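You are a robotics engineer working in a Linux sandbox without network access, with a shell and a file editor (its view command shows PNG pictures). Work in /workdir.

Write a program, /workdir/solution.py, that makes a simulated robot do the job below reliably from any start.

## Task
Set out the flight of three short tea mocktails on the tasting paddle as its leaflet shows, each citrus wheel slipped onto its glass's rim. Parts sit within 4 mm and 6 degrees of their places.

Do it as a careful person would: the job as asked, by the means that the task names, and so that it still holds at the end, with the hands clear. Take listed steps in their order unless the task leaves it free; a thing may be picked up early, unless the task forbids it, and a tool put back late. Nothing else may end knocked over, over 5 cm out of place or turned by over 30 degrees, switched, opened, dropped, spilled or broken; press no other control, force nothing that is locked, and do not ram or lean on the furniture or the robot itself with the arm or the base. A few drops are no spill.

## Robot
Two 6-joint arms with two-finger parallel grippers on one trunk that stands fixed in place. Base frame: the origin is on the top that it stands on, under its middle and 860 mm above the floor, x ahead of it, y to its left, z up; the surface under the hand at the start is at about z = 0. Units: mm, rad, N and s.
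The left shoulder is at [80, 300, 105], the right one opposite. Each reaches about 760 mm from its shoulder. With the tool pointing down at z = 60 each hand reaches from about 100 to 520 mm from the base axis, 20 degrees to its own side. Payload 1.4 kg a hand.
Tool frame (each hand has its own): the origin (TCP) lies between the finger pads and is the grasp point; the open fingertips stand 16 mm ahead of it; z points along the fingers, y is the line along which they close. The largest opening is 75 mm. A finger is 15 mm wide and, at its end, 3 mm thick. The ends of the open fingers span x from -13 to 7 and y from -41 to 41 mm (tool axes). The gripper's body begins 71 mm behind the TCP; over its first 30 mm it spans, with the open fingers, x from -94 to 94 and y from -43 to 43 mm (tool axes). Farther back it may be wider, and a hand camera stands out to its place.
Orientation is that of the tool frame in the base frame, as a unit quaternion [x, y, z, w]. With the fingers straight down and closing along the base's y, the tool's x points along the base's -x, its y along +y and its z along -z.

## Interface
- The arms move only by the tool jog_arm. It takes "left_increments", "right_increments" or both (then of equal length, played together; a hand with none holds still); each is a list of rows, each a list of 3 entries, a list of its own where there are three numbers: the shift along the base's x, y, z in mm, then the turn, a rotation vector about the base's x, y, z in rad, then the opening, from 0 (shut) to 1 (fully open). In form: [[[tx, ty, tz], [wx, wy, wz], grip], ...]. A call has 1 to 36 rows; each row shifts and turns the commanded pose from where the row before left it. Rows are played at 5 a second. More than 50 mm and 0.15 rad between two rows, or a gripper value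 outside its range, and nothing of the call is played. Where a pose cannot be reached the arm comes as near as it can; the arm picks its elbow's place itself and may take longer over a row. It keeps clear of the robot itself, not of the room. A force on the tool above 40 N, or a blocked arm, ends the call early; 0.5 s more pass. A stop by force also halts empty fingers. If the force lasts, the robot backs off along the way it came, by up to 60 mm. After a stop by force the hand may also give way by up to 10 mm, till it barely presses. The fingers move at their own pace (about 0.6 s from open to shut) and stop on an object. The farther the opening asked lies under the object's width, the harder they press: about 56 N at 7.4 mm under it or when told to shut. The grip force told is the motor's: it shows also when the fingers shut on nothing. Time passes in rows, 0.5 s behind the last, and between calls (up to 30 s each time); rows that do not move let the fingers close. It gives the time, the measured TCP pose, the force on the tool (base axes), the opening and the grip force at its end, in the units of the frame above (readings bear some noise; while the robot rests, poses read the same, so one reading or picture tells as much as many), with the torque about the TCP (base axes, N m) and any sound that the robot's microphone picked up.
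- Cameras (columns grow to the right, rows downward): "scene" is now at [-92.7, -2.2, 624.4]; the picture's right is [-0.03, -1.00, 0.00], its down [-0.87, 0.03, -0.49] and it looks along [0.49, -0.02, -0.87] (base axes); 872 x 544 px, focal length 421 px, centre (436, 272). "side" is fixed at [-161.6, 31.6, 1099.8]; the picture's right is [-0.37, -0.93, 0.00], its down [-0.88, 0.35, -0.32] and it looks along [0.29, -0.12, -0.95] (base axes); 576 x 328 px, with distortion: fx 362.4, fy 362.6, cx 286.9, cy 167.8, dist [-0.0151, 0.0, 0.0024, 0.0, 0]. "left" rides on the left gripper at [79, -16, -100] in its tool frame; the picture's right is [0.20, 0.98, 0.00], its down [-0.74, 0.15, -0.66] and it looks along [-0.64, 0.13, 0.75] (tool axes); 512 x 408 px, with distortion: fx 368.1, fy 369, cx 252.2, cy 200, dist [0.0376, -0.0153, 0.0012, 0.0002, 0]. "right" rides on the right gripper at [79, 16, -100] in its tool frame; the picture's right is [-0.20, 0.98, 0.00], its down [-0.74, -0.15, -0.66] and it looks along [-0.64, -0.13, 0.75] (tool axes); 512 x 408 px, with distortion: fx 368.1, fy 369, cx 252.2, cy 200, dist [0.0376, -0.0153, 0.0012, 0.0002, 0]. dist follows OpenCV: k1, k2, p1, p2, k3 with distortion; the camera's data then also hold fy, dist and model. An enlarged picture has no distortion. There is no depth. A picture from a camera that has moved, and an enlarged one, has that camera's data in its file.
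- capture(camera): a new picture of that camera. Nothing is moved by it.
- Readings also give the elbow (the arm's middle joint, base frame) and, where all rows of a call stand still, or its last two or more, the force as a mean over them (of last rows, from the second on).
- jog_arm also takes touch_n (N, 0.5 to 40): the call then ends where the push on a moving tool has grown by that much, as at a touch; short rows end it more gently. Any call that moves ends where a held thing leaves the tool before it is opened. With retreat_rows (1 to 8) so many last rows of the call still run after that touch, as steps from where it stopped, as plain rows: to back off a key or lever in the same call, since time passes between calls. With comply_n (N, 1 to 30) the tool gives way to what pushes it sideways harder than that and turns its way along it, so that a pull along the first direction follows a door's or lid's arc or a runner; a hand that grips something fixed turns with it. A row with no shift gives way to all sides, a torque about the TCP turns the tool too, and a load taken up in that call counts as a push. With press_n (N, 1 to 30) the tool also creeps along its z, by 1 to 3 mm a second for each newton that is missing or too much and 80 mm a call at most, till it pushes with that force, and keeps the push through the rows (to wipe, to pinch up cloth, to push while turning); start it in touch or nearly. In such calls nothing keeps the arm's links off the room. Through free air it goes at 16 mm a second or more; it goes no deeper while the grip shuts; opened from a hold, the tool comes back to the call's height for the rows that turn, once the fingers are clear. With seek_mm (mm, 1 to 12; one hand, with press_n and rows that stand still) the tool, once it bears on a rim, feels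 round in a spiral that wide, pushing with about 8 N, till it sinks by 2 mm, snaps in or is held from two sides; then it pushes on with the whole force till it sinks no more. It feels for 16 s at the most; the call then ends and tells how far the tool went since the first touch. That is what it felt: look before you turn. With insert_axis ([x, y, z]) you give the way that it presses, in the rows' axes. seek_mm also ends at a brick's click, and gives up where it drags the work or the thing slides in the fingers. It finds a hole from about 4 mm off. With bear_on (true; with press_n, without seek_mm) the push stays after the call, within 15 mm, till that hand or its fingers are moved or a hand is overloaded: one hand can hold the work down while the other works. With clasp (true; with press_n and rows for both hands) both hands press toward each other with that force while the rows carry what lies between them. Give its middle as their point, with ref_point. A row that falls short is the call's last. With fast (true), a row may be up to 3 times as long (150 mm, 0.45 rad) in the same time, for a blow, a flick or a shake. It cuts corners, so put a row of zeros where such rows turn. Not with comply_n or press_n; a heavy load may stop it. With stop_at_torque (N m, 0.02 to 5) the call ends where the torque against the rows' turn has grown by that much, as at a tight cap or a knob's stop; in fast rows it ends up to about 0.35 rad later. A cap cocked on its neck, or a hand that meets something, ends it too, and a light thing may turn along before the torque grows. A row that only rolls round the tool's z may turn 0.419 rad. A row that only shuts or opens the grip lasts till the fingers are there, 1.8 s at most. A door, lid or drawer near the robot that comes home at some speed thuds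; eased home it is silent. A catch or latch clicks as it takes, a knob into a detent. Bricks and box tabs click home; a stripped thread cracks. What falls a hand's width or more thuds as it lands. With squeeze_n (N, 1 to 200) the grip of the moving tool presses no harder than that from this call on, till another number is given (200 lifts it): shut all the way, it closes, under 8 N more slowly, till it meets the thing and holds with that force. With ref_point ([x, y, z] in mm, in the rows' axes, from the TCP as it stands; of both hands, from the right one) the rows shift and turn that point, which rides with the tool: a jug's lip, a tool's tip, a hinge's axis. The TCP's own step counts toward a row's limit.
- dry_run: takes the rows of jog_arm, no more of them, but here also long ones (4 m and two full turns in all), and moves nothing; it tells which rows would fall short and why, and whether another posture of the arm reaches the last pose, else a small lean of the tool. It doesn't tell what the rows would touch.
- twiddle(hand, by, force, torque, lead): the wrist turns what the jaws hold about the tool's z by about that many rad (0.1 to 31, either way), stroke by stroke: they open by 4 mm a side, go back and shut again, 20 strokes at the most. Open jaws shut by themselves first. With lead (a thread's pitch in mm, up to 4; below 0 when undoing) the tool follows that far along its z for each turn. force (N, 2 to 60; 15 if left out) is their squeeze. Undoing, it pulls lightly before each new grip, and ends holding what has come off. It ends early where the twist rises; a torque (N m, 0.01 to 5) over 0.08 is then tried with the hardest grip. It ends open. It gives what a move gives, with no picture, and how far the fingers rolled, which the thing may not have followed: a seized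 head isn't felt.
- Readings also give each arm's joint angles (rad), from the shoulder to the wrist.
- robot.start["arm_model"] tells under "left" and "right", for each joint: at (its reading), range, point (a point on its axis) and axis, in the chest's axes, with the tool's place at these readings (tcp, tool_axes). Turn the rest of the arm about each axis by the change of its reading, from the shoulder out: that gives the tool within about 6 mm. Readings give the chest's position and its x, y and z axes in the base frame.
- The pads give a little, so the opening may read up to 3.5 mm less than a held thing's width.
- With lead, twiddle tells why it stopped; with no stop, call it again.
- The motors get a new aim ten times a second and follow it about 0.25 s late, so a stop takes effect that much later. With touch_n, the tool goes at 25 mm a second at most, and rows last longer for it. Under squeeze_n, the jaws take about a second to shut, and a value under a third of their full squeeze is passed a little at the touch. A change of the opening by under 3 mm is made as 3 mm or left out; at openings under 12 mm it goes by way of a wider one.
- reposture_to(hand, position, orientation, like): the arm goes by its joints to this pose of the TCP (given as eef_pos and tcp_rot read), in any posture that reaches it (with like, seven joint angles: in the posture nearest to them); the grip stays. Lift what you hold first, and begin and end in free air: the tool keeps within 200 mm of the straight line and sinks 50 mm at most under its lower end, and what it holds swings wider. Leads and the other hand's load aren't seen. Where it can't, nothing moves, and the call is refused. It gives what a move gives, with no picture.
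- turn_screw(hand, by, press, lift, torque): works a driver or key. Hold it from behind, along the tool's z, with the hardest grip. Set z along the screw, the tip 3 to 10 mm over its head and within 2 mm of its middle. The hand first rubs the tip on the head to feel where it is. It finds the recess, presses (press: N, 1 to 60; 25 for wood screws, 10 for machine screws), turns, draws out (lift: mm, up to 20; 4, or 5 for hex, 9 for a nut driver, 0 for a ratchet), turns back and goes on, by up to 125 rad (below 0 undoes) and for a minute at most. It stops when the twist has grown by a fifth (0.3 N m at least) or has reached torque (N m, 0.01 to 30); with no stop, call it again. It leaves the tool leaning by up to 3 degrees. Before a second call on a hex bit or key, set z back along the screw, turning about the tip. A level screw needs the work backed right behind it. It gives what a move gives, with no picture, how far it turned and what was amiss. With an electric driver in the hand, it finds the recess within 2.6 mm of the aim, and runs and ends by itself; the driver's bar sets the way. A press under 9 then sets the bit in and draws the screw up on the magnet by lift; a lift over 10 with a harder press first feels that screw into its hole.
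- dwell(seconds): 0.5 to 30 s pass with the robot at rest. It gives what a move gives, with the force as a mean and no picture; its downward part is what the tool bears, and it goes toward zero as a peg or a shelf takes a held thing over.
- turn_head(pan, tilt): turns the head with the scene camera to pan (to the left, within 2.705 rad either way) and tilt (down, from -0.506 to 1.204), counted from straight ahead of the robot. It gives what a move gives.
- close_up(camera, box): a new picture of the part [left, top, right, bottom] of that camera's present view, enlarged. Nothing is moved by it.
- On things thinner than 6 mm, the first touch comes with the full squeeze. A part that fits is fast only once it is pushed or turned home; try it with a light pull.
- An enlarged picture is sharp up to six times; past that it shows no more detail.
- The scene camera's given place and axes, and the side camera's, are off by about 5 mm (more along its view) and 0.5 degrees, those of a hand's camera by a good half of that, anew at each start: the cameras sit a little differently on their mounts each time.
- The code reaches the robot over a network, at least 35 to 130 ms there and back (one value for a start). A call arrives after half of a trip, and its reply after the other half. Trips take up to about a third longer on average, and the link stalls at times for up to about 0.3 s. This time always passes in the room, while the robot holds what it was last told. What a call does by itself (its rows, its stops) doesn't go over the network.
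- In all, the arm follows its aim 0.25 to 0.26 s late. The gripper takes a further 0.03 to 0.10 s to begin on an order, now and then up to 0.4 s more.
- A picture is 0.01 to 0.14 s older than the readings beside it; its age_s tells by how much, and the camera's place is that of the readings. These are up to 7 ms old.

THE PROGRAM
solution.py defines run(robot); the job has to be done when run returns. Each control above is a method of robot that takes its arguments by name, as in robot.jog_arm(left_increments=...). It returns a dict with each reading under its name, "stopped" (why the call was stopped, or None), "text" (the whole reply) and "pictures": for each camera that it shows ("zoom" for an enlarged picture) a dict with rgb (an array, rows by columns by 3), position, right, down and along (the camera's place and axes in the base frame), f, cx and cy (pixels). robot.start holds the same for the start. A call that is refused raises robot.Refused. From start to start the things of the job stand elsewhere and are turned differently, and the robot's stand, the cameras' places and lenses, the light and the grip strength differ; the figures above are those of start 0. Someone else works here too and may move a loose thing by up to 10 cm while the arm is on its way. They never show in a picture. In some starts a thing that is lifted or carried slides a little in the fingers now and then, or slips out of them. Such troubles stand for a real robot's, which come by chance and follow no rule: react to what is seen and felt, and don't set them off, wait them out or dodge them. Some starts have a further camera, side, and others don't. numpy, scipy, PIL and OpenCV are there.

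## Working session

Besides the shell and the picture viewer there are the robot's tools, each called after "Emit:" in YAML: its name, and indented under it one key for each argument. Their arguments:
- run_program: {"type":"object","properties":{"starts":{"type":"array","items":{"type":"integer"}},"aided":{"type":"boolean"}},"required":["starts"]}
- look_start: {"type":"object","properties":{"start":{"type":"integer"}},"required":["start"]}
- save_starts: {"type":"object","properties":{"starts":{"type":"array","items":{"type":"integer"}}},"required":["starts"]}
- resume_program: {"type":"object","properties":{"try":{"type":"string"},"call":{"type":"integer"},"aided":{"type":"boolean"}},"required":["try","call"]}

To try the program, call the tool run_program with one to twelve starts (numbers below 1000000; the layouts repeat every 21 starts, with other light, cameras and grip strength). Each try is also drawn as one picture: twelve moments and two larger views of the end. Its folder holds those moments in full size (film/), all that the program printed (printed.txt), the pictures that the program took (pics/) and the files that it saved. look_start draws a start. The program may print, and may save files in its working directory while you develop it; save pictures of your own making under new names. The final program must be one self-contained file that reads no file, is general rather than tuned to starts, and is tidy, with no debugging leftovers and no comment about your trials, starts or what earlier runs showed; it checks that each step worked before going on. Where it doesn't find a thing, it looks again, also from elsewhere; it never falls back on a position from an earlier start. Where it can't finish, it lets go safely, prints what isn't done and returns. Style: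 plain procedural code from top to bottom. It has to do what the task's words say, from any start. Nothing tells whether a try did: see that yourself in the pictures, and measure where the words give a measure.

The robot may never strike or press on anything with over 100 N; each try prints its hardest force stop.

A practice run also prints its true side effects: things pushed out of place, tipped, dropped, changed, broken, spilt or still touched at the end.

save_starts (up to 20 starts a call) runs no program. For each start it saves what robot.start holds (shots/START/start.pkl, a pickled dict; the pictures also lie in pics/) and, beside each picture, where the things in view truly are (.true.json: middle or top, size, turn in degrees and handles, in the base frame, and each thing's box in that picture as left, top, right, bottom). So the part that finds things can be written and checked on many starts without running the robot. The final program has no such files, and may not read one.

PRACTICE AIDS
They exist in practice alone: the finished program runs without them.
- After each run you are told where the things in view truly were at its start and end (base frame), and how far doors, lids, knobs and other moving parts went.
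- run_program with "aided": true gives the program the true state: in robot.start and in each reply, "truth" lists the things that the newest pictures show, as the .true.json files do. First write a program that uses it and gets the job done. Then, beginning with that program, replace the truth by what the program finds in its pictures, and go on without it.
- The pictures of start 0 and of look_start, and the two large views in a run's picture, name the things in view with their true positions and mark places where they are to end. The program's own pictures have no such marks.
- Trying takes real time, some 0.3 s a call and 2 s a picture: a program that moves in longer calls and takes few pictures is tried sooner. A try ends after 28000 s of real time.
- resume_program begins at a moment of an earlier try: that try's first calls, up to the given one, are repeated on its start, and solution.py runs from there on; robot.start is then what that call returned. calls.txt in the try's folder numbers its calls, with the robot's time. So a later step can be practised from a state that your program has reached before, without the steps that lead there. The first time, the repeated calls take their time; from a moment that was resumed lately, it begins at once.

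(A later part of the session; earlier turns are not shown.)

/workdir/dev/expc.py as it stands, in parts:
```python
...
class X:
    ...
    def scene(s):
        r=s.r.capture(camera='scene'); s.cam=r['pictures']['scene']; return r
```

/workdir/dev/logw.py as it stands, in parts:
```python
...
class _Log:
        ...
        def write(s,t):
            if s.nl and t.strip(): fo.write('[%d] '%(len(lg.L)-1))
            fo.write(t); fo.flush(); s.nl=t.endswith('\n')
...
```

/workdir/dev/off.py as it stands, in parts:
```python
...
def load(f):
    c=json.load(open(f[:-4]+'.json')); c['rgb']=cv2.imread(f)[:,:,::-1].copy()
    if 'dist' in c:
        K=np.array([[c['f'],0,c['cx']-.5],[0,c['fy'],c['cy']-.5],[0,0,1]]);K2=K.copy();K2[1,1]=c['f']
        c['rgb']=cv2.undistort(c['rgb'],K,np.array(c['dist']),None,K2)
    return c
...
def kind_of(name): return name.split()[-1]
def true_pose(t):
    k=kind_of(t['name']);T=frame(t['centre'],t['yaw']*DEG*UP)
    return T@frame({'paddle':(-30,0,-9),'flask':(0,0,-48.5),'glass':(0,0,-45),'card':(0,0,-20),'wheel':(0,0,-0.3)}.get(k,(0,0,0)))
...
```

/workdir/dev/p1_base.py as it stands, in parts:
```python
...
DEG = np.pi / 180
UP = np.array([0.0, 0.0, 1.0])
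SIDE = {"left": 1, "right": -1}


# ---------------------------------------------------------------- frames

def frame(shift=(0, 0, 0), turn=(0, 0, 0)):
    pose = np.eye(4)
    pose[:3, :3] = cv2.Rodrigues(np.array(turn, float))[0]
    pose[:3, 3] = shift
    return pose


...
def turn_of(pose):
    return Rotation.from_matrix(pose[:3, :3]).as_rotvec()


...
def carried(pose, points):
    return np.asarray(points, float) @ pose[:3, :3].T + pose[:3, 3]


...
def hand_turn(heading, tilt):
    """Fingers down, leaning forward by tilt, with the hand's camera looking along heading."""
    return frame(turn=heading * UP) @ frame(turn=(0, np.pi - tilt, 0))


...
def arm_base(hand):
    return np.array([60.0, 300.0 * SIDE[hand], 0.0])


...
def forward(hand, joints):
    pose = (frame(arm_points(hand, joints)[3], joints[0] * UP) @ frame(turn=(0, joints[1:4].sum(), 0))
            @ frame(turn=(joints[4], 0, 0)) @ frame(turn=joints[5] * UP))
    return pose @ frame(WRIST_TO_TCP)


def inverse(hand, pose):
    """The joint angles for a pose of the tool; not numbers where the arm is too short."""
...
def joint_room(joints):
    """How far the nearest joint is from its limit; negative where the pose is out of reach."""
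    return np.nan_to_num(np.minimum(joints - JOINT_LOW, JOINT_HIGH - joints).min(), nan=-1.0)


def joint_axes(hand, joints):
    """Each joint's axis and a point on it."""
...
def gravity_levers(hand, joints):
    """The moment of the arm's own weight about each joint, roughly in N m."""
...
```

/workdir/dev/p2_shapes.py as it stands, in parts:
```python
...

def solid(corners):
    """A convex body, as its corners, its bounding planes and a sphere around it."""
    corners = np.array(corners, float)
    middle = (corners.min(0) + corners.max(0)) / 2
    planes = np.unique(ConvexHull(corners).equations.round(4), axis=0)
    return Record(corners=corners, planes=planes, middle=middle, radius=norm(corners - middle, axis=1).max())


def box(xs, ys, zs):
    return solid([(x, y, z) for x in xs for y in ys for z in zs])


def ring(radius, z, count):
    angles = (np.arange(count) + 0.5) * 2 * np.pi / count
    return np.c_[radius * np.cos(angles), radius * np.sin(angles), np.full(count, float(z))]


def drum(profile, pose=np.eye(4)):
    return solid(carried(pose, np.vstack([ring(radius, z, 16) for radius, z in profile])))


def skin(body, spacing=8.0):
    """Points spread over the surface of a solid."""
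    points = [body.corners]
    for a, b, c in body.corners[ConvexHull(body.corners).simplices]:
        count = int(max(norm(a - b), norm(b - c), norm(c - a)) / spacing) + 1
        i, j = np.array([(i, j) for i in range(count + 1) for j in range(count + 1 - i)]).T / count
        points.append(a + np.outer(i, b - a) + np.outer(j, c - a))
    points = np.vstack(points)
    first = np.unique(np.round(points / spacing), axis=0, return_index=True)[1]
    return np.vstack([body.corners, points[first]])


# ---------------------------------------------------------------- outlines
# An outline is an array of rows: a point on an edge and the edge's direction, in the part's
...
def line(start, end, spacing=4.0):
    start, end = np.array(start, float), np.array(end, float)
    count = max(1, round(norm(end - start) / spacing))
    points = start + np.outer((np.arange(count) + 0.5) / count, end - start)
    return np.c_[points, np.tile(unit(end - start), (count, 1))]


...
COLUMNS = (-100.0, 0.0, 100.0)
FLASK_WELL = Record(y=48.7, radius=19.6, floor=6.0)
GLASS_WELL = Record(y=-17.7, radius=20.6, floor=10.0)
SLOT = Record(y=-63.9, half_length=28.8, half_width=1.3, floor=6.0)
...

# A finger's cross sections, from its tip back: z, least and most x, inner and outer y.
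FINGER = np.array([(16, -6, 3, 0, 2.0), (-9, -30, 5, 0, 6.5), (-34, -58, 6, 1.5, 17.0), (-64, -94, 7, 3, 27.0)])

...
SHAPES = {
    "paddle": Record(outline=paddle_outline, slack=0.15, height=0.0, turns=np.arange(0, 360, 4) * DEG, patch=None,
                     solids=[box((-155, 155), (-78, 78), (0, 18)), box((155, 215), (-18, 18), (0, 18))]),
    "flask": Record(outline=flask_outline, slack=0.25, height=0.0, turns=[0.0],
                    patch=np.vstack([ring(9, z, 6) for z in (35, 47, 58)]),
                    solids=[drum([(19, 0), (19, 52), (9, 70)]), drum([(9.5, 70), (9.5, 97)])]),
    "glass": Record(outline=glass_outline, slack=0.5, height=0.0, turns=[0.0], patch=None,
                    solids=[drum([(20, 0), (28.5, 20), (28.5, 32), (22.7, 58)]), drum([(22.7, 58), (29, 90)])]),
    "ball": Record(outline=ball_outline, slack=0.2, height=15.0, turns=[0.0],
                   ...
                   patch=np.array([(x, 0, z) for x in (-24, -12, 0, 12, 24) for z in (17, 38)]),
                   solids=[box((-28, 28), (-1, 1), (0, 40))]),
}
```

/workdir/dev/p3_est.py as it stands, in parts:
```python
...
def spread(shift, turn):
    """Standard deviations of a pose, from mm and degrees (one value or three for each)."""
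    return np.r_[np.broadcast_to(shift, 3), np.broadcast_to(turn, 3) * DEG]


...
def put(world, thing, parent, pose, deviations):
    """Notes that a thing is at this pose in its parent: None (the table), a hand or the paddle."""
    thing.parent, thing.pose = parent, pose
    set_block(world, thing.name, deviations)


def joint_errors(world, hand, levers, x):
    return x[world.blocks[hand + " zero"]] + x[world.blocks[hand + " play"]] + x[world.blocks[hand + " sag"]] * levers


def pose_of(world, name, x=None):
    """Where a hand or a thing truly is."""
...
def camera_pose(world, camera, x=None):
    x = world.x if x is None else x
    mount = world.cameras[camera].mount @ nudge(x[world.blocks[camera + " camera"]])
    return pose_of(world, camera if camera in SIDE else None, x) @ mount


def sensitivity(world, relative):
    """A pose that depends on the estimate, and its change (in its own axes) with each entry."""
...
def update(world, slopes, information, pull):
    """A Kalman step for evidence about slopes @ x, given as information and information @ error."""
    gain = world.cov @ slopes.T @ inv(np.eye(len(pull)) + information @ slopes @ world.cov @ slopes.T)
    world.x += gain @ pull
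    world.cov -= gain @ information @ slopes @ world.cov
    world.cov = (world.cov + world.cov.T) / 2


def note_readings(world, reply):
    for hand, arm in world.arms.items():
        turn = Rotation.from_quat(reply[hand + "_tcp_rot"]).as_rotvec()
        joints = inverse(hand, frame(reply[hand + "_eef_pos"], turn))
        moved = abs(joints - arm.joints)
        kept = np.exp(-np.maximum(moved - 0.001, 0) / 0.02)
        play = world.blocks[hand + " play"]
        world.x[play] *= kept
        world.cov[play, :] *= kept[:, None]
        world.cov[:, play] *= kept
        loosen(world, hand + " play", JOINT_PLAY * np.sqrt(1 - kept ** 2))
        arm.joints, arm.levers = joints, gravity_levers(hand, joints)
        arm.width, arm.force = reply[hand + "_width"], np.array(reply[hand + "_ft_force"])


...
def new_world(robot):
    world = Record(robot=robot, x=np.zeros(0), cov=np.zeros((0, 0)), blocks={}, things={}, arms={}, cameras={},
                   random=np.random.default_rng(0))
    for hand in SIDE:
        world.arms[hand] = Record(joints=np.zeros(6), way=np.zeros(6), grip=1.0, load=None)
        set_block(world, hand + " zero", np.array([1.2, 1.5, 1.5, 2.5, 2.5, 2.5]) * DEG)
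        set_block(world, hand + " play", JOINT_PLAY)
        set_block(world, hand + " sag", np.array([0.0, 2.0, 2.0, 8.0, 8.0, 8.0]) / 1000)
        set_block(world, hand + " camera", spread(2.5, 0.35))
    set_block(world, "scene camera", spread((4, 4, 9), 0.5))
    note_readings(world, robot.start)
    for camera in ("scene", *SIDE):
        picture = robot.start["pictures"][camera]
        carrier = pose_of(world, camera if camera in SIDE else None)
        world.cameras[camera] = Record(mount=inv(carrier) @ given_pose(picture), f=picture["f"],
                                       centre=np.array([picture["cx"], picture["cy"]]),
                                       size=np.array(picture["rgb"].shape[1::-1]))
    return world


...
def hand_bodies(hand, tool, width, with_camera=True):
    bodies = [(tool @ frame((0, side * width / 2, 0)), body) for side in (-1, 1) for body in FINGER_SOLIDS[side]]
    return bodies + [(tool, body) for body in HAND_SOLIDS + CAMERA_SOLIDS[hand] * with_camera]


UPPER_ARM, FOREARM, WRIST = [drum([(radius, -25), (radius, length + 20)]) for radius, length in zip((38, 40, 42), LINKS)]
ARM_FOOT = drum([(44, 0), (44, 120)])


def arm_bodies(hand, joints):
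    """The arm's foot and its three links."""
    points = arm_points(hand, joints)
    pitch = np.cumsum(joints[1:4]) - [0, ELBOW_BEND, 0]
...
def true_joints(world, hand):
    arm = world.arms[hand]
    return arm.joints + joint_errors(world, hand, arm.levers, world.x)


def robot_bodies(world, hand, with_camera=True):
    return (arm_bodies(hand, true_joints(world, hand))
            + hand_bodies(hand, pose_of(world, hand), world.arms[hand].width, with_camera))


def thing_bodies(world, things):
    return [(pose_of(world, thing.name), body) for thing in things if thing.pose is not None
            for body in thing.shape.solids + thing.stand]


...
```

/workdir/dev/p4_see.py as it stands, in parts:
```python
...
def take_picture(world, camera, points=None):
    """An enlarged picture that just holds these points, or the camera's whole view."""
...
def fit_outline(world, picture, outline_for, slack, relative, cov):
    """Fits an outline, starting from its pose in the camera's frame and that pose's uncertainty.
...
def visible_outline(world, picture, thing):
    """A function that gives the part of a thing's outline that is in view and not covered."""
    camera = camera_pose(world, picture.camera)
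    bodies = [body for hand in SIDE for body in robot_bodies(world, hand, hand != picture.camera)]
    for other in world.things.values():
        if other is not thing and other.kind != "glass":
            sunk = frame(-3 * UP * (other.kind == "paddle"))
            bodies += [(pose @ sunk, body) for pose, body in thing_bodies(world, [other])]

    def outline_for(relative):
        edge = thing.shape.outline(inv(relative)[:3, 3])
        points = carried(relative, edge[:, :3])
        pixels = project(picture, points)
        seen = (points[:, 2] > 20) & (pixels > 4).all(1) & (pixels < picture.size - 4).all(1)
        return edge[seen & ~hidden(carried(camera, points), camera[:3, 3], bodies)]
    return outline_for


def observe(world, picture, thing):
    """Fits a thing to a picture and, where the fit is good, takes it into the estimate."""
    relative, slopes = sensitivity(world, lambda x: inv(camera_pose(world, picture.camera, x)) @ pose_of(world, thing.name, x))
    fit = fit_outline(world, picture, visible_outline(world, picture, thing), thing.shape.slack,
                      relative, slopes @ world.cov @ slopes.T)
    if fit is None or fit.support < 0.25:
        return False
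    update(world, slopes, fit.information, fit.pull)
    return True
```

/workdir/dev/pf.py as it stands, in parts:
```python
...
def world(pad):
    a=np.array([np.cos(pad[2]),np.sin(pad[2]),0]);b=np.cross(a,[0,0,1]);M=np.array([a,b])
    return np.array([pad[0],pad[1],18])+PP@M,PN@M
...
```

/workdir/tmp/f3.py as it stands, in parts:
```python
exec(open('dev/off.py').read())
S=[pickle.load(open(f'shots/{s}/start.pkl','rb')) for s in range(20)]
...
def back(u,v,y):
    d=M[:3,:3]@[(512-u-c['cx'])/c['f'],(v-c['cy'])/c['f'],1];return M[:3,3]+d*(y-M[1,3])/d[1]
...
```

```bash
cd /workdir; python3 - <<'E'
import re
s=open('dev/p2_shapes.py').read()
s=s.replace('''def solid(corners):
    """A convex body, as its corners, its bounding planes and a sphere around it."""
    corners = np.array(corners, float)
    middle = (corners.min(0) + corners.max(0)) / 2
    planes = np.unique(ConvexHull(corners).equations.round(4), axis=0)
    return Record(corners=corners, planes=planes, middle=middle, radius=norm(corners - middle, axis=1).max())
''','''def solid(corners):
    """A convex body: its bounding planes, points spread over its skin, and a sphere around it."""
    corners = np.array(corners, float)
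    hull, middle = ConvexHull(corners), (corners.min(0) + corners.max(0)) / 2
    radius = norm(corners - middle, axis=1).max()
    spacing, points = max(4.0, radius / 6), []
    for a, b, c in corners[hull.simplices]:
        count = int(max(norm(a - b), norm(b - c), norm(c - a)) / spacing) + 1
        i, j = np.array([(i, j) for i in range(count + 1) for j in range(count + 1 - i)]).T / count
        points.append(a + np.outer(i, b - a) + np.outer(j, c - a))
    points = np.vstack(points)
    skin = np.vstack([corners, points[np.unique(np.round(points / spacing), axis=0, return_index=True)[1]]])
    return Record(planes=np.unique(hull.equations.round(4), axis=0), skin=skin, middle=middle, radius=radius)
''')
a=s.index('def skin(body');b=s.index('# ---------------------------------------------------------------- outlines')
s=s[:a]+'''def staves(low, high, wall, count=12):
    """A hollow cone between two rings, each given by its outer radius and its height."""
    rings = np.array([ring(radius - inward, z, count) for radius, z in (low, high) for inward in (-0.5, wall - 0.5)])
    return [solid(np.vstack([rings[:, k - 1], rings[:, k]])) for k in range(count)]


'''+s[b:]
s=s.replace('''# A finger's cross sections''','''def tray_outline(eye):
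    corners = [(-87, -26, 14), (87, -26, 14), (87, 26, 14), (-87, 26, 14)]
    return np.vstack([line(corners[k - 1], corners[k], 6) for k in range(4)])


def fingers_outline(eye):
    """The contours of the fully open fingertips, from the hand's own camera."""
    near = [(10.2, 49, -30), (9.9, 43.5, -16.8), (9.1, 39.5, 9.7), (5.8, 37.5, 14.9), (-3.8, 37.5, 15), (-16.2, 37.5, 0.5)]
    far = [(7.8, -49, -25.6), (8.6, -43.5, -15.4), (7.5, -39.5, 13), (6.1, -37.5, 14.3), (-4.6, -37.5, 14.1), (-19.8, -37.5, -3.3)]
    contours = np.array([near, far]) * (1, np.sign(eye[1]), 1)
    return np.vstack([line(start, end, 1.5) for contour in contours for start, end in zip(contour, contour[1:])])


# A finger's cross sections''')
s=s.replace("(16, -6, 3, 0, 2.0), (-9, -30, 5, 0, 6.5), (-34, -58, 6, 1.5, 17.0), (-64, -94, 7, 3, 27.0)","(15.5, -5, 6.5, 0, 2.2), (-15, -33, 7.5, 0, 6.5), (-34, -58, 7.5, 1.5, 16), (-64, -94, 7.5, 3, 27)")
s=s.replace("drum([(22.7, 58), (29, 90)])]),","*staves((22.7, 58), (29, 90), 2.2)]),")
s=s.replace('''                   solids=[box((-28, 28), (-1, 1), (0, 40))]),
''','''                   solids=[box((-28, 28), (-1, 1), (0, 40))]),
    "tray": Record(outline=tray_outline, slack=0.8, height=0.0, turns=np.arange(0, 180, 4) * DEG,
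                   patch=np.array([(x, y, 14) for x in (-75, -25, 25, 75) for y in (-20, 20)]),
                   solids=[box((-87, 87), (-26, 26), (0, 14))]),
''')
open('dev/p2_shapes.py','w').write(s)
s=open('dev/p3_est.py').read()
s=s.replace('''    return [(pose_of(world, thing.name), body) for thing in things if thing.pose is not None
            for body in thing.shape.solids + thing.stand]
''','''    poses = [pose_of(world, thing.name) for thing in things]
    return [(pose, body) for pose, thing in zip(poses, things) for body in thing.shape.solids]
''')
s=s.replace("random=np.random.default_rng(0))","stands={}, random=np.random.default_rng(0))")
s=s.replace("arm.width, arm.force = reply[hand + \"_width\"], np.array(reply[hand + \"_ft_force\"])","arm.width = reply[hand + \"_width\"]")
s=s.replace("way=np.zeros(6), grip=1.0, load=None)","way=np.zeros(6), grip=1.0)")
open('dev/p3_est.py','w').write(s)
E
python3 - <<'E'
import pickle,numpy as np
for s in range(20):
    S=pickle.load(open(f'/workdir/shots/{s}/start.pkl','rb'));c=S['pictures']['scene']
    print(s,np.round(c['position']),round(c['f']),S['head pan, tilt'],len(S.get('truth',[])),S['chest position'])
import json,glob
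print(json.load(open(glob.glob('/workdir/shots/0/pics/*scene.true.json')[0])))
E
```

```text
0 [-93.  -2. 624.] 421 [-0.033, 1.063] 0 [-0.0, 0.1, 105.1]
1 [-94. -19. 626.] 440 [-0.281, 1.038] 0 [-0.1, 0.1, 105.1]
2 [-87.  -8. 630.] 355 [-0.108, 0.976] 0 [-0.1, -0.1, 104.8]
3 [-86. -21. 634.] 347 [-0.274, 0.923] 0 [-0.1, -0.0, 105.2]
4 [-86.   9. 632.] 349 [0.124, 0.96] 0 [-0.0, -0.0, 105.0]
5 [-90.   4. 627.] 396 [0.049, 1.021] 0 [-0.0, -0.2, 104.9]
6 [-98.  10. 620.] 440 [0.168, 1.127] 0 [0.0, 0.0, 105.0]
7 [-87.  20. 633.] 425 [0.264, 0.941] 0 [-0.1, 0.1, 105.2]
8 [-90.  -6. 627.] 360 [-0.089, 1.023] 0 [0.0, 0.0, 105.1]
9 [-88. -12. 631.] 410 [-0.169, 0.974] 0 [-0.0, 0.1, 105.0]
10 [-89.  -7. 629.] 448 [-0.098, 0.998] 0 [-0.2, 0.2, 104.9]
11 [-92.  14. 627.] 420 [0.202, 1.028] 0 [0.1, -0.1, 105.1]
12 [-87.  -2. 631.] 371 [-0.023, 0.972] 0 [0.1, -0.1, 104.9]
13 [-101.    1.  617.] 336 [0.016, 1.176] 0 [-0.1, -0.1, 105.2]
14 [-94.  -8. 624.] 411 [-0.124, 1.07] 0 [-0.1, 0.0, 105.0]
15 [-94.  13. 625.] 408 [0.197, 1.056] 0 [0.1, -0.1, 104.9]
16 [-94. -10. 624.] 372 [-0.155, 1.063] 0 [-0.2, 0.0, 105.1]
17 [-98.   7. 620.] 378 [0.108, 1.126] 0 [0.2, -0.0, 104.7]
18 [-102.   14.  617.] 374 [0.246, 1.173] 0 [0.2, 0.0, 105.2]
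19 [-92.   5. 626.] 330 [0.073, 1.047] 0 [0.2, 0.1, 104.9]
{'time_s': 0.0, 'things': [{'name': 'tasting paddle', 'centre': [332.0, -9.0, 9.0], 'size': [370.0, 156.0, 18.0], 'yaw': -92.0, 'tilt': 0, 'foot_top_z': [0.0, 18.0], 'box': [320, 190, 541, 270]}, {'name': 'small tulip glass', 'centre': [400.0, 229.0, 45.0], 'size': [58.0, 58.0, 90.0], 'yaw': -12.0, 'tilt': 0, 'foot_top_z': [0.0, 90.0], 'box': [268, 158, 314, 213]}, {'name': 'ice ball', 'centre': [319.0, 243.0, 15.0], 'size': [30.0, 30.0, 30.0], 'yaw': 102.0, 'tilt': 0, 'foot_top_z': [0.0, 30.0], 'box': [275, 229, 294, 247]}, {'name': 'orange wheel', 'centre': [335.0, -280.0, 27.0], 'size': [42.0, 6.0, 41.0], 'yaw': -88.0, 'tilt': 0, 'foot_top_z': [7.0, 48.0], 'box': [578, 206, 604, 224]}, {'name': 'red mocktail flask', 'centre': [66.0, -104.0, 49.0], 'size': [38.0, 38.0, 97.0], 'yaw': 22.0, 'tilt': 0, 'foot_top_z': [0.0, 97.0], 'box': [492, 353, 525, 393]}, {'name': 'red name card', 'centre': [460.0, 15.0, 26.0], 'size': [56.0, 2.0, 40.0], 'yaw': -90.0, 'tilt': 0, 'foot_top_z': [6.0, 46.0], 'box': [401, 158, 433, 172]}, {'name': 'small tulip glass', 'centre': [317.0, 351.0, 45.0], 'size': [58.0, 58.0, 90.0], 'yaw': -83.0, 'tilt': 0, 'foot_top_z': [0.0, 90.0], 'box': [179, 200, 236, 256]}, {'name': 'ice ball', 'centre': [382.0, 454.0, 15.0], 'size': [30.0, 30.0, 30.0], 'yaw': -25.0, 'tilt': 0, 'foot_top_z': [0.0, 30.0], 'box': [159, 204, 180, 221]}, {'name': 'lemon wheel', 'centre': [219.0, -285.0, 27.0], 'size': [42.0, 6.0, 41.0], 'yaw': -88.0, 'tilt': 0, 'foot_top_z': [7.0, 48.0], 'box': [595, 266, 624, 282]}, {'name': 'yellow mocktail flask', 'centre': [268.0, -449.0, 49.0], 'size': [38.0, 38.0, 97.0], 'yaw': 3.0, 'tilt': 0, 'foot_top_z': [0.0, 97.0]}, {'name': 'yellow name card', 'centre': [459.0, -61.0, 26.0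], 'size': [56.0, 2.0, 40.0], 'yaw': -90.0, 'tilt': 0, 'foot_top_z': [6.0, 46.0], 'box': [443, 157, 474, 171]}, {'name': 'small tulip glass', 'centre': [398.0, 318.0, 45.0], 'size': [58.0, 58.0, 90.0], 'yaw': -80.0, 'tilt': 0, 'foot_top_z': [0.0, 90.0], 'box': [212, 160, 263, 216]}, {'name': 'ice ball', 'centre': [107.0, 103.0, 15.0], 'size': [30.0, 30.0, 30.0], 'yaw': 100.0, 'tilt': 0, 'foot_top_z': [0.0, 30.0], 'box': [352, 345, 373, 366]}, {'name': 'lime wheel', 'centre': [277.0, -283.0, 27.0], 'size': [42.0, 6.0, 41.0], 'yaw': -88.0, 'tilt': 0, 'foot_top_z': [7.0, 48.0], 'box': [586, 235, 613, 252]}, {'name': 'green mocktail flask', 'centre': [446.0, -297.0, 49.0], 'size': [38.0, 38.0, 97.0], 'yaw': 177.0, 'tilt': 0, 'foot_top_z': [0.0, 97.0], 'box': [572, 134, 604, 184]}, {'name': 'green name card', 'centre': [460.0, 91.0, 26.0], 'size': [56.0, 2.0, 40.0], 'yaw': -90.0, 'tilt': 0, 'foot_top_z': [6.0, 46.0], 'box': [359, 159, 392, 173]}]}
```

```bash
cd /workdir; python3 - <<'E'
s=open('dev/p3_est.py').read()
s=s.replace("for body in thing.shape.solids]","for body in thing.shape.solids + thing.stand]")
s=s.replace("stands={}, random","fixtures=list(FIXTURES), random")
s=s.replace('''ARM_FOOT = drum([(44, 0), (44, 120)])
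''','''ARM_FOOT = drum([(44, 0), (44, 120)])
# The table, the robot's pole with its foot, and the space beyond the work area, where the leaflet leans.
FIXTURES = [(np.eye(4), body) for body in (
    box((-500, 900), (-900, 900), (-50, 0)), drum([(56, 0), (56, 40)]), box((-130, 36), (-36, 36), (0, 600)),
    solid([(x + 0.45 * z, y, z) for x in (500, 900) for y in (-900, 900) for z in (0, 500)]))]
''')
open('dev/p3_est.py','w').write(s)
s=open('dev/p4_see.py').read()
a=s.index("    bodies = [body for hand in SIDE for body in robot_bodies");b=s.index("\n    def outline_for(relative):")
s=s[:a]+'''    bodies = [body for hand in SIDE for body in robot_bodies(world, hand, hand != picture.camera)]
    bodies += [(pose_of(world, thing.name), body) for body in thing.stand]
    for other in world.things.values():
        if other is not thing and (other.kind, thing.kind) != ("glass", "ball"):
            pose = pose_of(world, other.name) @ frame(-3 * UP * (other.kind == "paddle"))
            bodies += [(pose, body) for body in other.shape.solids[:2 - (other.kind == "glass")]]
'''+s[b:]
a=s.index("def observe(")
s=s[:a]+'''def observe(world, picture, thing):
    """Fits a thing to a picture and, where the fit is good, takes it into the estimate."""
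    relative, slopes = sensitivity(world, lambda x: inv(camera_pose(world, picture.camera, x)) @ pose_of(world, thing.name, x))
    fit = fit_outline(world, picture, visible_outline(world, picture, thing), thing.shape.slack,
                      relative, slopes @ world.cov @ slopes.T)
    if fit is None or fit.support < thing.shape.least_support:
        return False
    update(world, slopes, fit.information, fit.pull)
    return True


def observe_fingers(world, picture):
    """Finds how a hand's camera sits on its mount, from the open fingers in its picture."""
    hand = picture.camera
    relative, slopes = sensitivity(world, lambda x: inv(camera_pose(world, hand, x)) @ pose_of(world, hand, x))
    fit = fit_outline(world, picture, lambda pose: fingers_outline(inv(pose)[:3, 3]), 0.15,
                      relative, slopes @ world.cov @ slopes.T)
    if fit.support < 0.45:
        return False
    update(world, slopes, fit.information, fit.pull)
    return True


def look(world, camera, things, around=None):
    """Takes a picture of these points, fits the things to it, and gives those that were seen."""
    picture = take_picture(world, camera, around)
    return [thing.name for thing in things if observe(world, picture, thing)]


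def extent(world, thing, margin):
    """Points that span a thing and a margin around it."""
    points = carried(pose_of(world, thing.name), np.vstack([body.skin for body in thing.shape.solids]))
    low, high = points.min(0) - (margin, margin, 0), points.max(0) + (margin, margin, margin / 3)
    return np.array([(x, y, z) for x in (low[0], high[0]) for y in (low[1], high[1]) for z in (low[2], high[2])])
'''
open('dev/p4_see.py','w').write(s)
s=open('dev/p2_shapes.py').read()
for k,v in dict(paddle=.18,flask=.25,glass=.25,ball=.3,wheel=.25,card=.22,tray=.25).items():
    s=s.replace(f'outline={k}_outline, ',f'outline={k}_outline, least_support={v}, ')
open('dev/p2_shapes.py','w').write(s)
E
cat > dev/p5_move.py <<'E'
# ---------------------------------------------------------------- moving

FRICTION_LAG = np.array([2, 4, 4, 7, 7, 7]) / 1000
FULL_OPENING = 75.0


def jog(world, hand, rows, **options):
    reply = world.robot.jog_arm(**{hand + "_increments": rows}, **options)
    note_readings(world, reply)
    if reply["stopped"]:
        world.arms[hand].way = np.zeros(6)
        raise Trouble(f"the {hand} arm was stopped: {reply['stopped']}")


def still(grip, count):
    return [[[0, 0, 0], [0, 0, 0], grip]] * count


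def open_to(world, hand, width):
    world.arms[hand].grip = width / FULL_OPENING
    jog(world, hand, still(world.arms[hand].grip, 3))


def shut(world, hand, squeeze):
    world.arms[hand].grip = 0.0
    jog(world, hand, still(0.0, 6), squeeze_n=squeeze)


def steps_between(poses):
    return np.array([np.r_[b[:3, 3] - a[:3, 3], turn_of(b @ inv(a))] for a, b in zip(poses, poses[1:])])


def readings_for(world, hand, joints):
    return joints - joint_errors(world, hand, gravity_levers(hand, joints), world.x)


def follow(world, hand, path, pace):
    """Moves through these true joint angles at pace mm a row; each aim leads by what friction holds back."""
    arm = world.arms[hand]
    path = [true_joints(world, hand)] + path
    offset = arm.joints - readings_for(world, hand, path[0])
    aims = [arm.joints + arm.way * FRICTION_LAG]
    for start, end in zip(path, path[1:]):
        steps = steps_between([forward(hand, joints) for joints in np.linspace(start, end, 9)])
        count = int(8 * max(norm(steps[:, :3], axis=1).max(), 250 * norm(steps[:, 3:], axis=1).max()) / pace) + 1
        arm.way = np.where(abs(end - start) > 0.0006, np.sign(end - start), arm.way)
        aims += [readings_for(world, hand, joints) + offset + arm.way * FRICTION_LAG
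                 for joints in np.linspace(start, end, count + 1)[1:]]
    steps = steps_between([forward(hand, aim) for aim in aims])
    rows = [[step[:3].tolist(), step[3:].tolist(), arm.grip] for step in steps] + still(arm.grip, 2)
    for first in range(0, len(rows), 36):
        jog(world, hand, rows[first:first + 36])


def slide(world, hand, goal, pace=8.0):
    """Moves the tool to a pose along a straight line."""
    start = pose_of(world, hand)
    step = steps_between([start, goal])[0]
    count = int(norm(step[:3]) / 20) + 1
    path = [inverse(hand, frame(start[:3, 3] + share * step[:3], share * step[3:]) @ frame(turn=turn_of(start)))
            for share in np.arange(1, count + 1) / count]
    if np.isnan(path).any():
        raise Trouble(f"the {hand} arm is too short for a straight move")
    follow(world, hand, path, pace)


def steer(world, hand, goal, point, tolerance, twist=1.5 * DEG, tries=5):
    """Brings a point that rides with the tool to where it is with the tool at goal, and gives what is left.

    The wrist's joints stick the most, so small corrections are made without them.
    """
    for attempt in range(tries + 1):
        tool = pose_of(world, hand)
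        miss = carried(goal, point) - carried(tool, point)
        turned = norm(turn_of(goal @ inv(tool))) > twist
        if attempt == tries or (norm(miss) < tolerance and not turned):
            return norm(miss)
        if turned or norm(miss) > 5:
            slide(world, hand, goal)
        else:
            joints = true_joints(world, hand)
            axes, origins = joint_axes(hand, joints)
            step = np.linalg.solve(np.cross(axes, carried(tool, point) - origins)[:3].T, miss)
            follow(world, hand, [joints + np.r_[step, 0, 0, 0]], 4.0)


# ---------------------------------------------------------------- keeping clear

def packed(bodies):
    return Record(planes=[(body.planes @ inv(pose)).T for pose, body in bodies],
                  middles=np.array([carried(pose, body.middle) for pose, body in bodies]),
                  radii=np.array([body.radius for _, body in bodies]))


def surroundings(world, hand, without=None):
    """All that this arm has to keep clear of."""
    things = [thing for thing in world.things.values() if thing is not without and thing.parent != hand]
    bodies = thing_bodies(world, things) + world.fixtures + robot_bodies(world, "left" if hand == "right" else "right")
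    if without is not None:
        bodies += [(pose_of(world, without.name), body) for body in without.stand]
    return packed(bodies)


def gaps(movers, room, most=30.0):
    """For each body in the room, how near the movers come to it."""
    found = np.full(len(room.radii), most)
    for pose, mover in movers:
        middle, points = carried(pose, mover.middle), carried(pose, mover.skin)
        for index in np.flatnonzero(norm(room.middles - middle, axis=1) - room.radii - mover.radius < found):
            planes = room.planes[index]
            if (middle @ planes[:3] + planes[3]).max() - mover.radius < found[index]:
                found[index] = min(found[index], (points @ planes[:3] + planes[3]).max(1).min())
    return found


def arm_gaps(hand, joints, room, width, load=()):
    """The gaps around an arm, its hand and its load; the load is given in the tool's frame."""
    tool, links = forward(hand, joints), arm_bodies(hand, joints)
    movers = hand_bodies(hand, tool, width) + [(tool @ pose, body) for pose, body in load]
    return np.r_[gaps(movers + links[2:], room), gaps(movers, packed(links[:2]))]


def reach_room(world, hand, joints):
    return -1.0 if np.isnan(joints).any() else joint_room(readings_for(world, hand, joints))


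def pose_cost(world, hand, tool, room, width, load=()):
    """How tight and how awkward a pose of the tool is; infinite where it cannot be taken."""
    joints = inverse(hand, tool)
    spare = reach_room(world, hand, joints)
    if spare < 0.015:
        return np.inf
    found = arm_gaps(hand, joints, room, width, load)
    if found.min() < 0.5:
        return np.inf
    return 3 * np.exp(-found[found < 30] / 4).sum() + np.exp(-spare / 0.05) + 0.1 * np.square(joints[4:]).sum()


def raised(world, hand, joints, height, inward, tilt):
    """Joint angles with the tool moved to a height and toward the arm's foot, leaning forward as it must."""
    tool, axes = forward(hand, joints), joint_axes(hand, joints)[0]
    place = np.r_[tool[:2, 3] - inward * np.cross(axes[1], UP)[:2], max(height, tool[2, 3])]
    for more in np.arange(0, 70, 5) * DEG:
        found = inverse(hand, frame(place, -(tilt + more) * axes[1]) @ frame(turn=turn_of(tool)))
        if reach_room(world, hand, found) > 0.03:
            return found
    return joints


def shortfall(hand, path, room, width, load, limit):
    """By how much a path comes nearer to things than it should; more room is asked away from its ends."""
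    ends = [(forward(hand, joints)[:3, 3], arm_gaps(hand, joints, room, width, load).min()) for joints in (path[0], path[-1])]
    worst = 0.0
    for start, end in zip(path, path[1:]):
        for joints in np.linspace(start, end, int(abs(end - start) @ (25, 25, 20, 12, 10, 6)) + 2)[1:]:
            place = forward(hand, joints)[:3, 3]
            wanted = min([22.0] + [gap - 1.5 + 0.12 * norm(place - at) for at, gap in ends])
            worst = max(worst, wanted - arm_gaps(hand, joints, room, width, load).min())
            if worst >= limit:
                return worst
    return worst


def travel(world, hand, goal):
    """Takes the arm to these true joint angles, up and over all that stands on the table."""
    start, room, width = true_joints(world, hand), surroundings(world, hand), world.arms[hand].width
    held = [thing for thing in world.things.values() if thing.parent == hand]
    load = [(inv(pose_of(world, hand)) @ pose, body) for pose, body in thing_bodies(world, held)]
    best, least = None, 8.0
    for attempt in range(300):
        height = 150 + 30 * attempt if attempt < 5 else world.random.uniform(120, 300)
        sides = []
        for joints in (start, goal):
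            inward, tilt, early = (0, 0, 0.5) if attempt < 5 else world.random.uniform((-40, -0.2, 0), (100, 0.4, 1))
            halfway = (forward(hand, joints)[2, 3] + height) / 2
            sides.append([joints, raised(world, hand, joints, halfway, early * inward, early * tilt),
                          raised(world, hand, joints, height, inward, tilt)])
        path = sides[0] + sides[1][::-1]
        short = shortfall(hand, path, room, width, load, least)
        if short < least:
            best, least = path, short
        if least <= attempt / 40:
            break
    if best is None:
        raise Trouble(f"no clear way for the {hand} arm")
    follow(world, hand, best[1:], 18.0 if held else 28.0)


def parked(hand, swing=125 * DEG):
    """Joint angles with the hand drawn in and raised, swung to the arm's own side."""
    joints = inverse(hand, frame(arm_base(hand) + (260, 0, 230)) @ hand_turn(0, 25 * DEG))
    return np.r_[swing * SIDE[hand], joints[1:]]


def park(world, hand):
    if abs(true_joints(world, hand) - parked(hand)).max() > 0.2:
        travel(world, hand, parked(hand))


E
python3 - <<'E'
s=open('/workdir/dev/p1_base.py').read()
s=s.replace('''SIDE = {"left": 1, "right": -1}
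''','''SIDE = {"left": 1, "right": -1}


class Trouble(Exception):
    """A step did not go as it should."""
''')
open('/workdir/dev/p1_base.py','w').write(s)
E
cat > dev/p7_job.py <<'E'
# ---------------------------------------------------------------- grasps

def tip_grip(x, z, tilt):
    """A grip with the middle of the fingertips at this point of a flat thing."""
    return frame((x, 0, z)) @ hand_turn(0, tilt * DEG) @ frame((0, 0, -15))


ANY_TURN = [frame(turn=heading * DEG * UP) for heading in range(0, 360, 15)]
ANY_TILT = [turn @ frame(turn=(0, -tilt * DEG, 0)) for turn in ANY_TURN for tilt in (-10, 5, 15, 22, 30, 40)]
HALF_TURNS = [np.eye(4), frame(turn=np.pi * UP)]
LEANS = [frame(turn=(lean * DEG, 0, 0)) for lean in (0, 2, 4)]

# For each kind of part: the tool's poses on it; the turns that leave it the same; the poses, with
# their costs, in which it may be let go at its place; its width and the fingers' openings before
# the grasp and after it; the squeeze; how far it is lifted from its stand and lowered into its place.
HANDLING = {
    "flask": Record(grips=[frame(44 * UP) @ hand_turn(0, tilt * DEG) for tilt in (-15, 0, 10, 20, 27, 34, 41, 48)],
                    turns=ANY_TURN, settings=[(turn, 0) for turn in ANY_TURN],
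                    width=38, before=60, after=52, squeeze=30, lift=12, entry=12),
    "glass": Record(grips=[frame(86 * UP) @ hand_turn(0, tilt * DEG) for tilt in (-15, 0, 10, 20, 27, 34, 41, 48)],
                    turns=ANY_TURN, settings=[(turn, 0) for turn in ANY_TURN],
                    width=58, before=75, after=72, squeeze=20, lift=12, entry=8),
    "ball": Record(grips=[hand_turn(0, 0) @ frame((1, 0, -8))], turns=ANY_TILT,
                   settings=[(frame(rise * UP) @ turn, 0.5 * rise) for turn in ANY_TILT for rise in (0, 4, 8)],
                   width=30, before=50, after=35, squeeze=12, lift=15, entry=25),
    "wheel": Record(grips=[tip_grip(tilt / 12, 8 + tilt / 12, tilt) for tilt in (0, 10, 20, 30, 40)],
                    turns=HALF_TURNS, settings=[(turn, 0) for turn in HALF_TURNS],
                    width=6, before=26, after=20, squeeze=5, lift=30, entry=23),
    "card": Record(grips=[turn @ tip_grip(x, 30, tilt) for turn in HALF_TURNS for x in (-19, -10) for tilt in (10, 20, 27, 34, 41)],
                   turns=[np.eye(4)], settings=[(lean, 0.3 * k) for k, lean in enumerate(LEANS)],
                   width=2, before=20, after=9, squeeze=15, lift=18, entry=12),
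}
STAND_OFF = 45.0
HOVER = 12.0


def backed(tool, distance):
    return tool @ frame((0, 0, -distance))


def chain_cost(world, hand, room, stages, limit):
    """The summed cost of some poses, each with its opening and load; given up once it passes limit."""
    if min(reach_room(world, hand, inverse(hand, tool)) for tool, _, _ in stages) < 0.015:
        return np.inf
    total = 0.0
    for tool, width, load in stages:
        total += pose_cost(world, hand, tool, room, width, load)
        if total >= limit:
            return np.inf
    return total


def best_taking(world, hand, room, thing, source, grip):
    """The cheapest turn of a grip about a thing at source."""
    how, best = HANDLING[thing.kind], Record(cost=np.inf)
    for turn in how.turns:
        tool = source @ turn @ grip
        stages = [(tool, how.before, ()), (backed(tool, STAND_OFF / 2), how.before, ()),
                  (backed(tool, STAND_OFF), how.before, ()), (frame(how.lift * UP) @ tool, how.width, ())]
        cost = chain_cost(world, hand, room, stages, best.cost)
        if cost < best.cost:
            best = Record(cost=cost, hand=hand, turn=turn, grip=grip)
    return best


def best_setting(world, hand, room, thing, place, grip):
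    """The cheapest way to set a thing down at place, with the tool at grip on it."""
    how, best = HANDLING[thing.kind], Record(cost=np.inf)
    load = [(inv(grip), body) for body in thing.shape.solids]
    for setting, extra in how.settings:
        tool = place @ setting @ grip
        stages = [(tool, how.after, ()), (backed(tool, 15), how.after, ()), (backed(tool, 30), how.after, ()),
                  (frame((how.entry + HOVER) * UP) @ tool, how.width, load)]
        cost = extra + chain_cost(world, hand, room, stages, best.cost - extra)
        if cost < best.cost:
            best = Record(cost=cost, setting=setting)
    return best


def best_carry(world, thing, source, place):
    """The hand and the grip that suit both the taking at source and the setting down at place."""
    best = Record(cost=np.inf)
    for hand in SIDE:
        room = surroundings(world, hand, thing)
        for grip in HANDLING[thing.kind].grips:
            taking = best_taking(world, hand, room, thing, source, grip)
            if taking.cost < best.cost:
                taking.cost += best_setting(world, hand, room, thing, place, grip).cost
                best = taking if taking.cost < best.cost else best
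    return best


def place_of(kind, column):
    """A part's place in the paddle's frame."""
    x, rim = COLUMNS[column], GLASS_WELL.floor + 90
    return frame({"flask": (x, FLASK_WELL.y, FLASK_WELL.floor), "glass": (x, GLASS_WELL.y, GLASS_WELL.floor),
                  "ball": (x, GLASS_WELL.y, rim - 12), "wheel": (x + 27.5, GLASS_WELL.y, rim - 2.5),
                  "card": (x, SLOT.y, SLOT.floor)}[kind])


E
cat >> dev/off.py <<'E'
STANDS={'card':[box((-40,40),(-16,16),(-6,11))],'wheel':[box((-1.5,1.5),(-29,29),(-27.5,2)),box((-28,28),(-29,29),(-27.5,-23.5))]}
def truth_things(w,T):
    n={}
    for t in T:
        kd=kind_of(t['name']);n[kd]=n.get(kd,0)+1
        name='paddle' if kd=='paddle' else f'{kd} {n[kd]}' if kd in('glass','ball') else t['name'].split()[0]+' '+kd
        th=Record(name=name,kind=kd,shape=SHAPES[kd],stand=list(STANDS.get(kd,[])));w.things[name]=th
        P=true_pose(t)
        if kd in('glass','ball','flask'): P=frame(P[:3,3])
        put(w,th,None,P,spread((1,1,.02),(.01,.01,.5)))
def shot_truth(s):
    T=[]
    for f in sorted(glob.glob(f'/workdir/shots/{s}/pics/*.true.json')):
        for t in json.load(open(f))['things']:
            if not any(t['name']==u['name'] and t['centre']==u['centre'] for u in T): T.append(t)
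    return T
E
cat > tmp/pl.py <<'E'
exec(open('dev/off.py').read())
import sys
def desc(w,th,src,pl):
    t0=time.time();b=best_carry(w,th,src,pl)
    if not np.isfinite(b.cost): return 'X%s'%src[:2,3].round()
    s=best_setting(w,b.hand,surroundings(w,b.hand,th),th,pl,b.grip);t=pl@s.setting@b.grip
    return '%s%d/%.0f+%.0f'%(b.hand[0],round(np.degrees(np.arccos(-t[2,2]))),b.cost-s.cost,s.cost)
for s in map(int,sys.argv[1:]):
    w=new_world(Record(start=pickle.load(open(f'shots/{s}/start.pkl','rb'))));truth_things(w,shot_truth(s));t0=time.time()
    for h in SIDE: w.arms[h].joints=parked(h)
    out=[]
    for kd,names in(('flask',['red flask','yellow flask','green flask']),('glass',['glass 1','glass 2','glass 3']),('ball',['ball 1','ball 2','ball 3']),('wheel',['orange wheel','lemon wheel','lime wheel']),('card',['red card','yellow card','green card'])):
        P=pose_of(w,'paddle');mid=np.mean([pose_of(w,n)[:3,3] for n in names if n in w.things],0)
        for c in sorted(range(3),key=lambda c:-norm(carried(P,place_of(kd,c)[:3,3])-mid)):
            if names[c] not in w.things: out.append('?');continue
            th=w.things[names[c]];out.append(desc(w,th,pose_of(w,th.name),P@place_of(kd,c)))
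            th.stand=[];put(w,th,'paddle',place_of(kd,c)@frame(-50*UP*(kd=='ball')),np.ones(6))
        out.append('|')
    print(s,' '.join(out),'%.0fs'%(time.time()-t0),flush=True)
E
export OMP_NUM_THREADS=1 OPENBLAS_NUM_THREADS=1; python3 tmp/pl.py 0 1 2 3 4 5 6 7 8 9 > tmp/p1.txt & python3 tmp/pl.py 10 11 12 13 14 15 16 17 18 19 > tmp/p2.txt; wait; cat tmp/p1.txt tmp/p2.txt
```

```text
0 r41/0+0 r27/0+0 r27/0+0 | l27/1+0 l41/0+0 l48/0+0 | l15/1+19 l15/1+19 l15/1+19 | r20/2+5 l40/1+6 r10/2+5 | l41/2+5 r41/2+5 r27/1+11 | 31s
1 r10/0+0 r10/0+0 r27/0+0 | l34/0+0 l41/0+0 l48/0+0 | r15/1+19 r15/2+19 l15/1+19 | r10/1+5 r20/1+5 r0/1+5 | r34/1+7 l41/1+4 r27/1+11 | 28s
2 l48/0+0 r20/0+0 r15/0+1 | l27/0+0 l41/0+0 l48/0+0 | r15/1+19 l15/1+19 l15/1+19 | r20/2+5 r20/2+5 r0/1+5 | l41/2+5 r27/1+11 r41/0+5 | 34s
3 r27/0+0 r20/0+0 r0/0+0 | l48/0+0 l48/0+0 l27/0+0 | r15/1+19 l15/1+19 l15/1+19 | r20/2+5 r0/1+5 r0/1+5 | l41/1+4 r34/1+7 r27/1+11 | 30s
4 l48/0+0 l41/0+0 r27/0+0 | l48/0+0 l41/0+0 l41/0+0 | l15/1+19 l15/1+19 l15/1+19 | r40/2+5 r20/1+5 r20/1+5 | l20/1+12 l41/1+6 r27/0+11 | 36s
5 l48/1+0 r34/0+0 r0/0+0 | l34/0+0 l48/0+0 l34/0+0 | l15/1+19 r15/1+19 l15/1+19 | r30/2+5 r20/2+5 r20/2+5 | l41/1+5 r41/2+4 r27/1+10 | 23s
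6 l20/0+0 r20/0+0 r10/0+0 | r48/0+0 l48/0+0 l48/0+0 | l15/1+19 l15/1+19 l15/1+19 | r20/2+5 l40/1+6 r0/1+5 | l41/1+5 r41/2+5 r27/1+11 | 22s
7 l48/0+0 r41/0+0 r27/0+0 | l20/0+0 l48/0+0 l41/0+0 | l15/1+19 l15/1+19 l15/1+19 | r30/2+5 r20/2+5 r20/2+5 | l20/1+12 l41/1+5 r27/0+11 | 26s
8 l48/0+0 r10/0+0 r10/0+0 | l34/0+0 l41/0+0 l48/0+0 | r15/1+19 l15/1+19 l15/3+19 | r20/2+5 r20/1+5 r0/1+5 | l41/1+5 r27/1+11 r41/1+5 | 28s
9 r10/0+0 r20/0+0 r0/0+0 | l27/0+0 l34/0+0 l48/0+0 | r15/1+19 r15/1+19 l15/1+19 | r20/2+5 r0/1+5 r0/1+5 | r34/1+7 r27/1+11 l41/1+5 | 25s
10 r27/0+0 r34/0+0 r0/0+0 | r41/0+0 l27/0+0 r34/0+0 | r15/1+19 l15/1+19 r15/1+19 | r20/2+5 r0/1+5 r0/1+5 | l41/1+4 r34/1+7 r27/1+11 | 38s
11 r41/0+0 r48/1+0 r48/0+0 | l41/0+0 r34/0+0 l41/0+0 | l15/1+19 l15/1+19 l15/1+19 | r40/2+5 l20/1+5 r20/2+5 | l41/2+6 r41/2+4 r27/1+11 | 26s
12 r20/0+0 r27/0+0 r10/0+0 | l41/0+0 l34/0+0 r34/0+0 | l15/1+19 l15/1+19 l15/1+19 | r20/2+5 l40/1+5 r0/1+5 | r41/3+5 l41/1+5 r27/1+11 | 31sTraceback (most recent call last):
  File "/workdir/tmp/pl.py", line 9, in <module>
    w=new_world(Record(start=pickle.load(open(f'shots/{s}/start.pkl','rb'))));truth_things(w,shot_truth(s));t0=time.time()
                                                                              ~~~~~~~~~~~~^^^^^^^^^^^^^^^^^
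  File "<string>", line 39, in truth_things
KeyError: 'rail'
```

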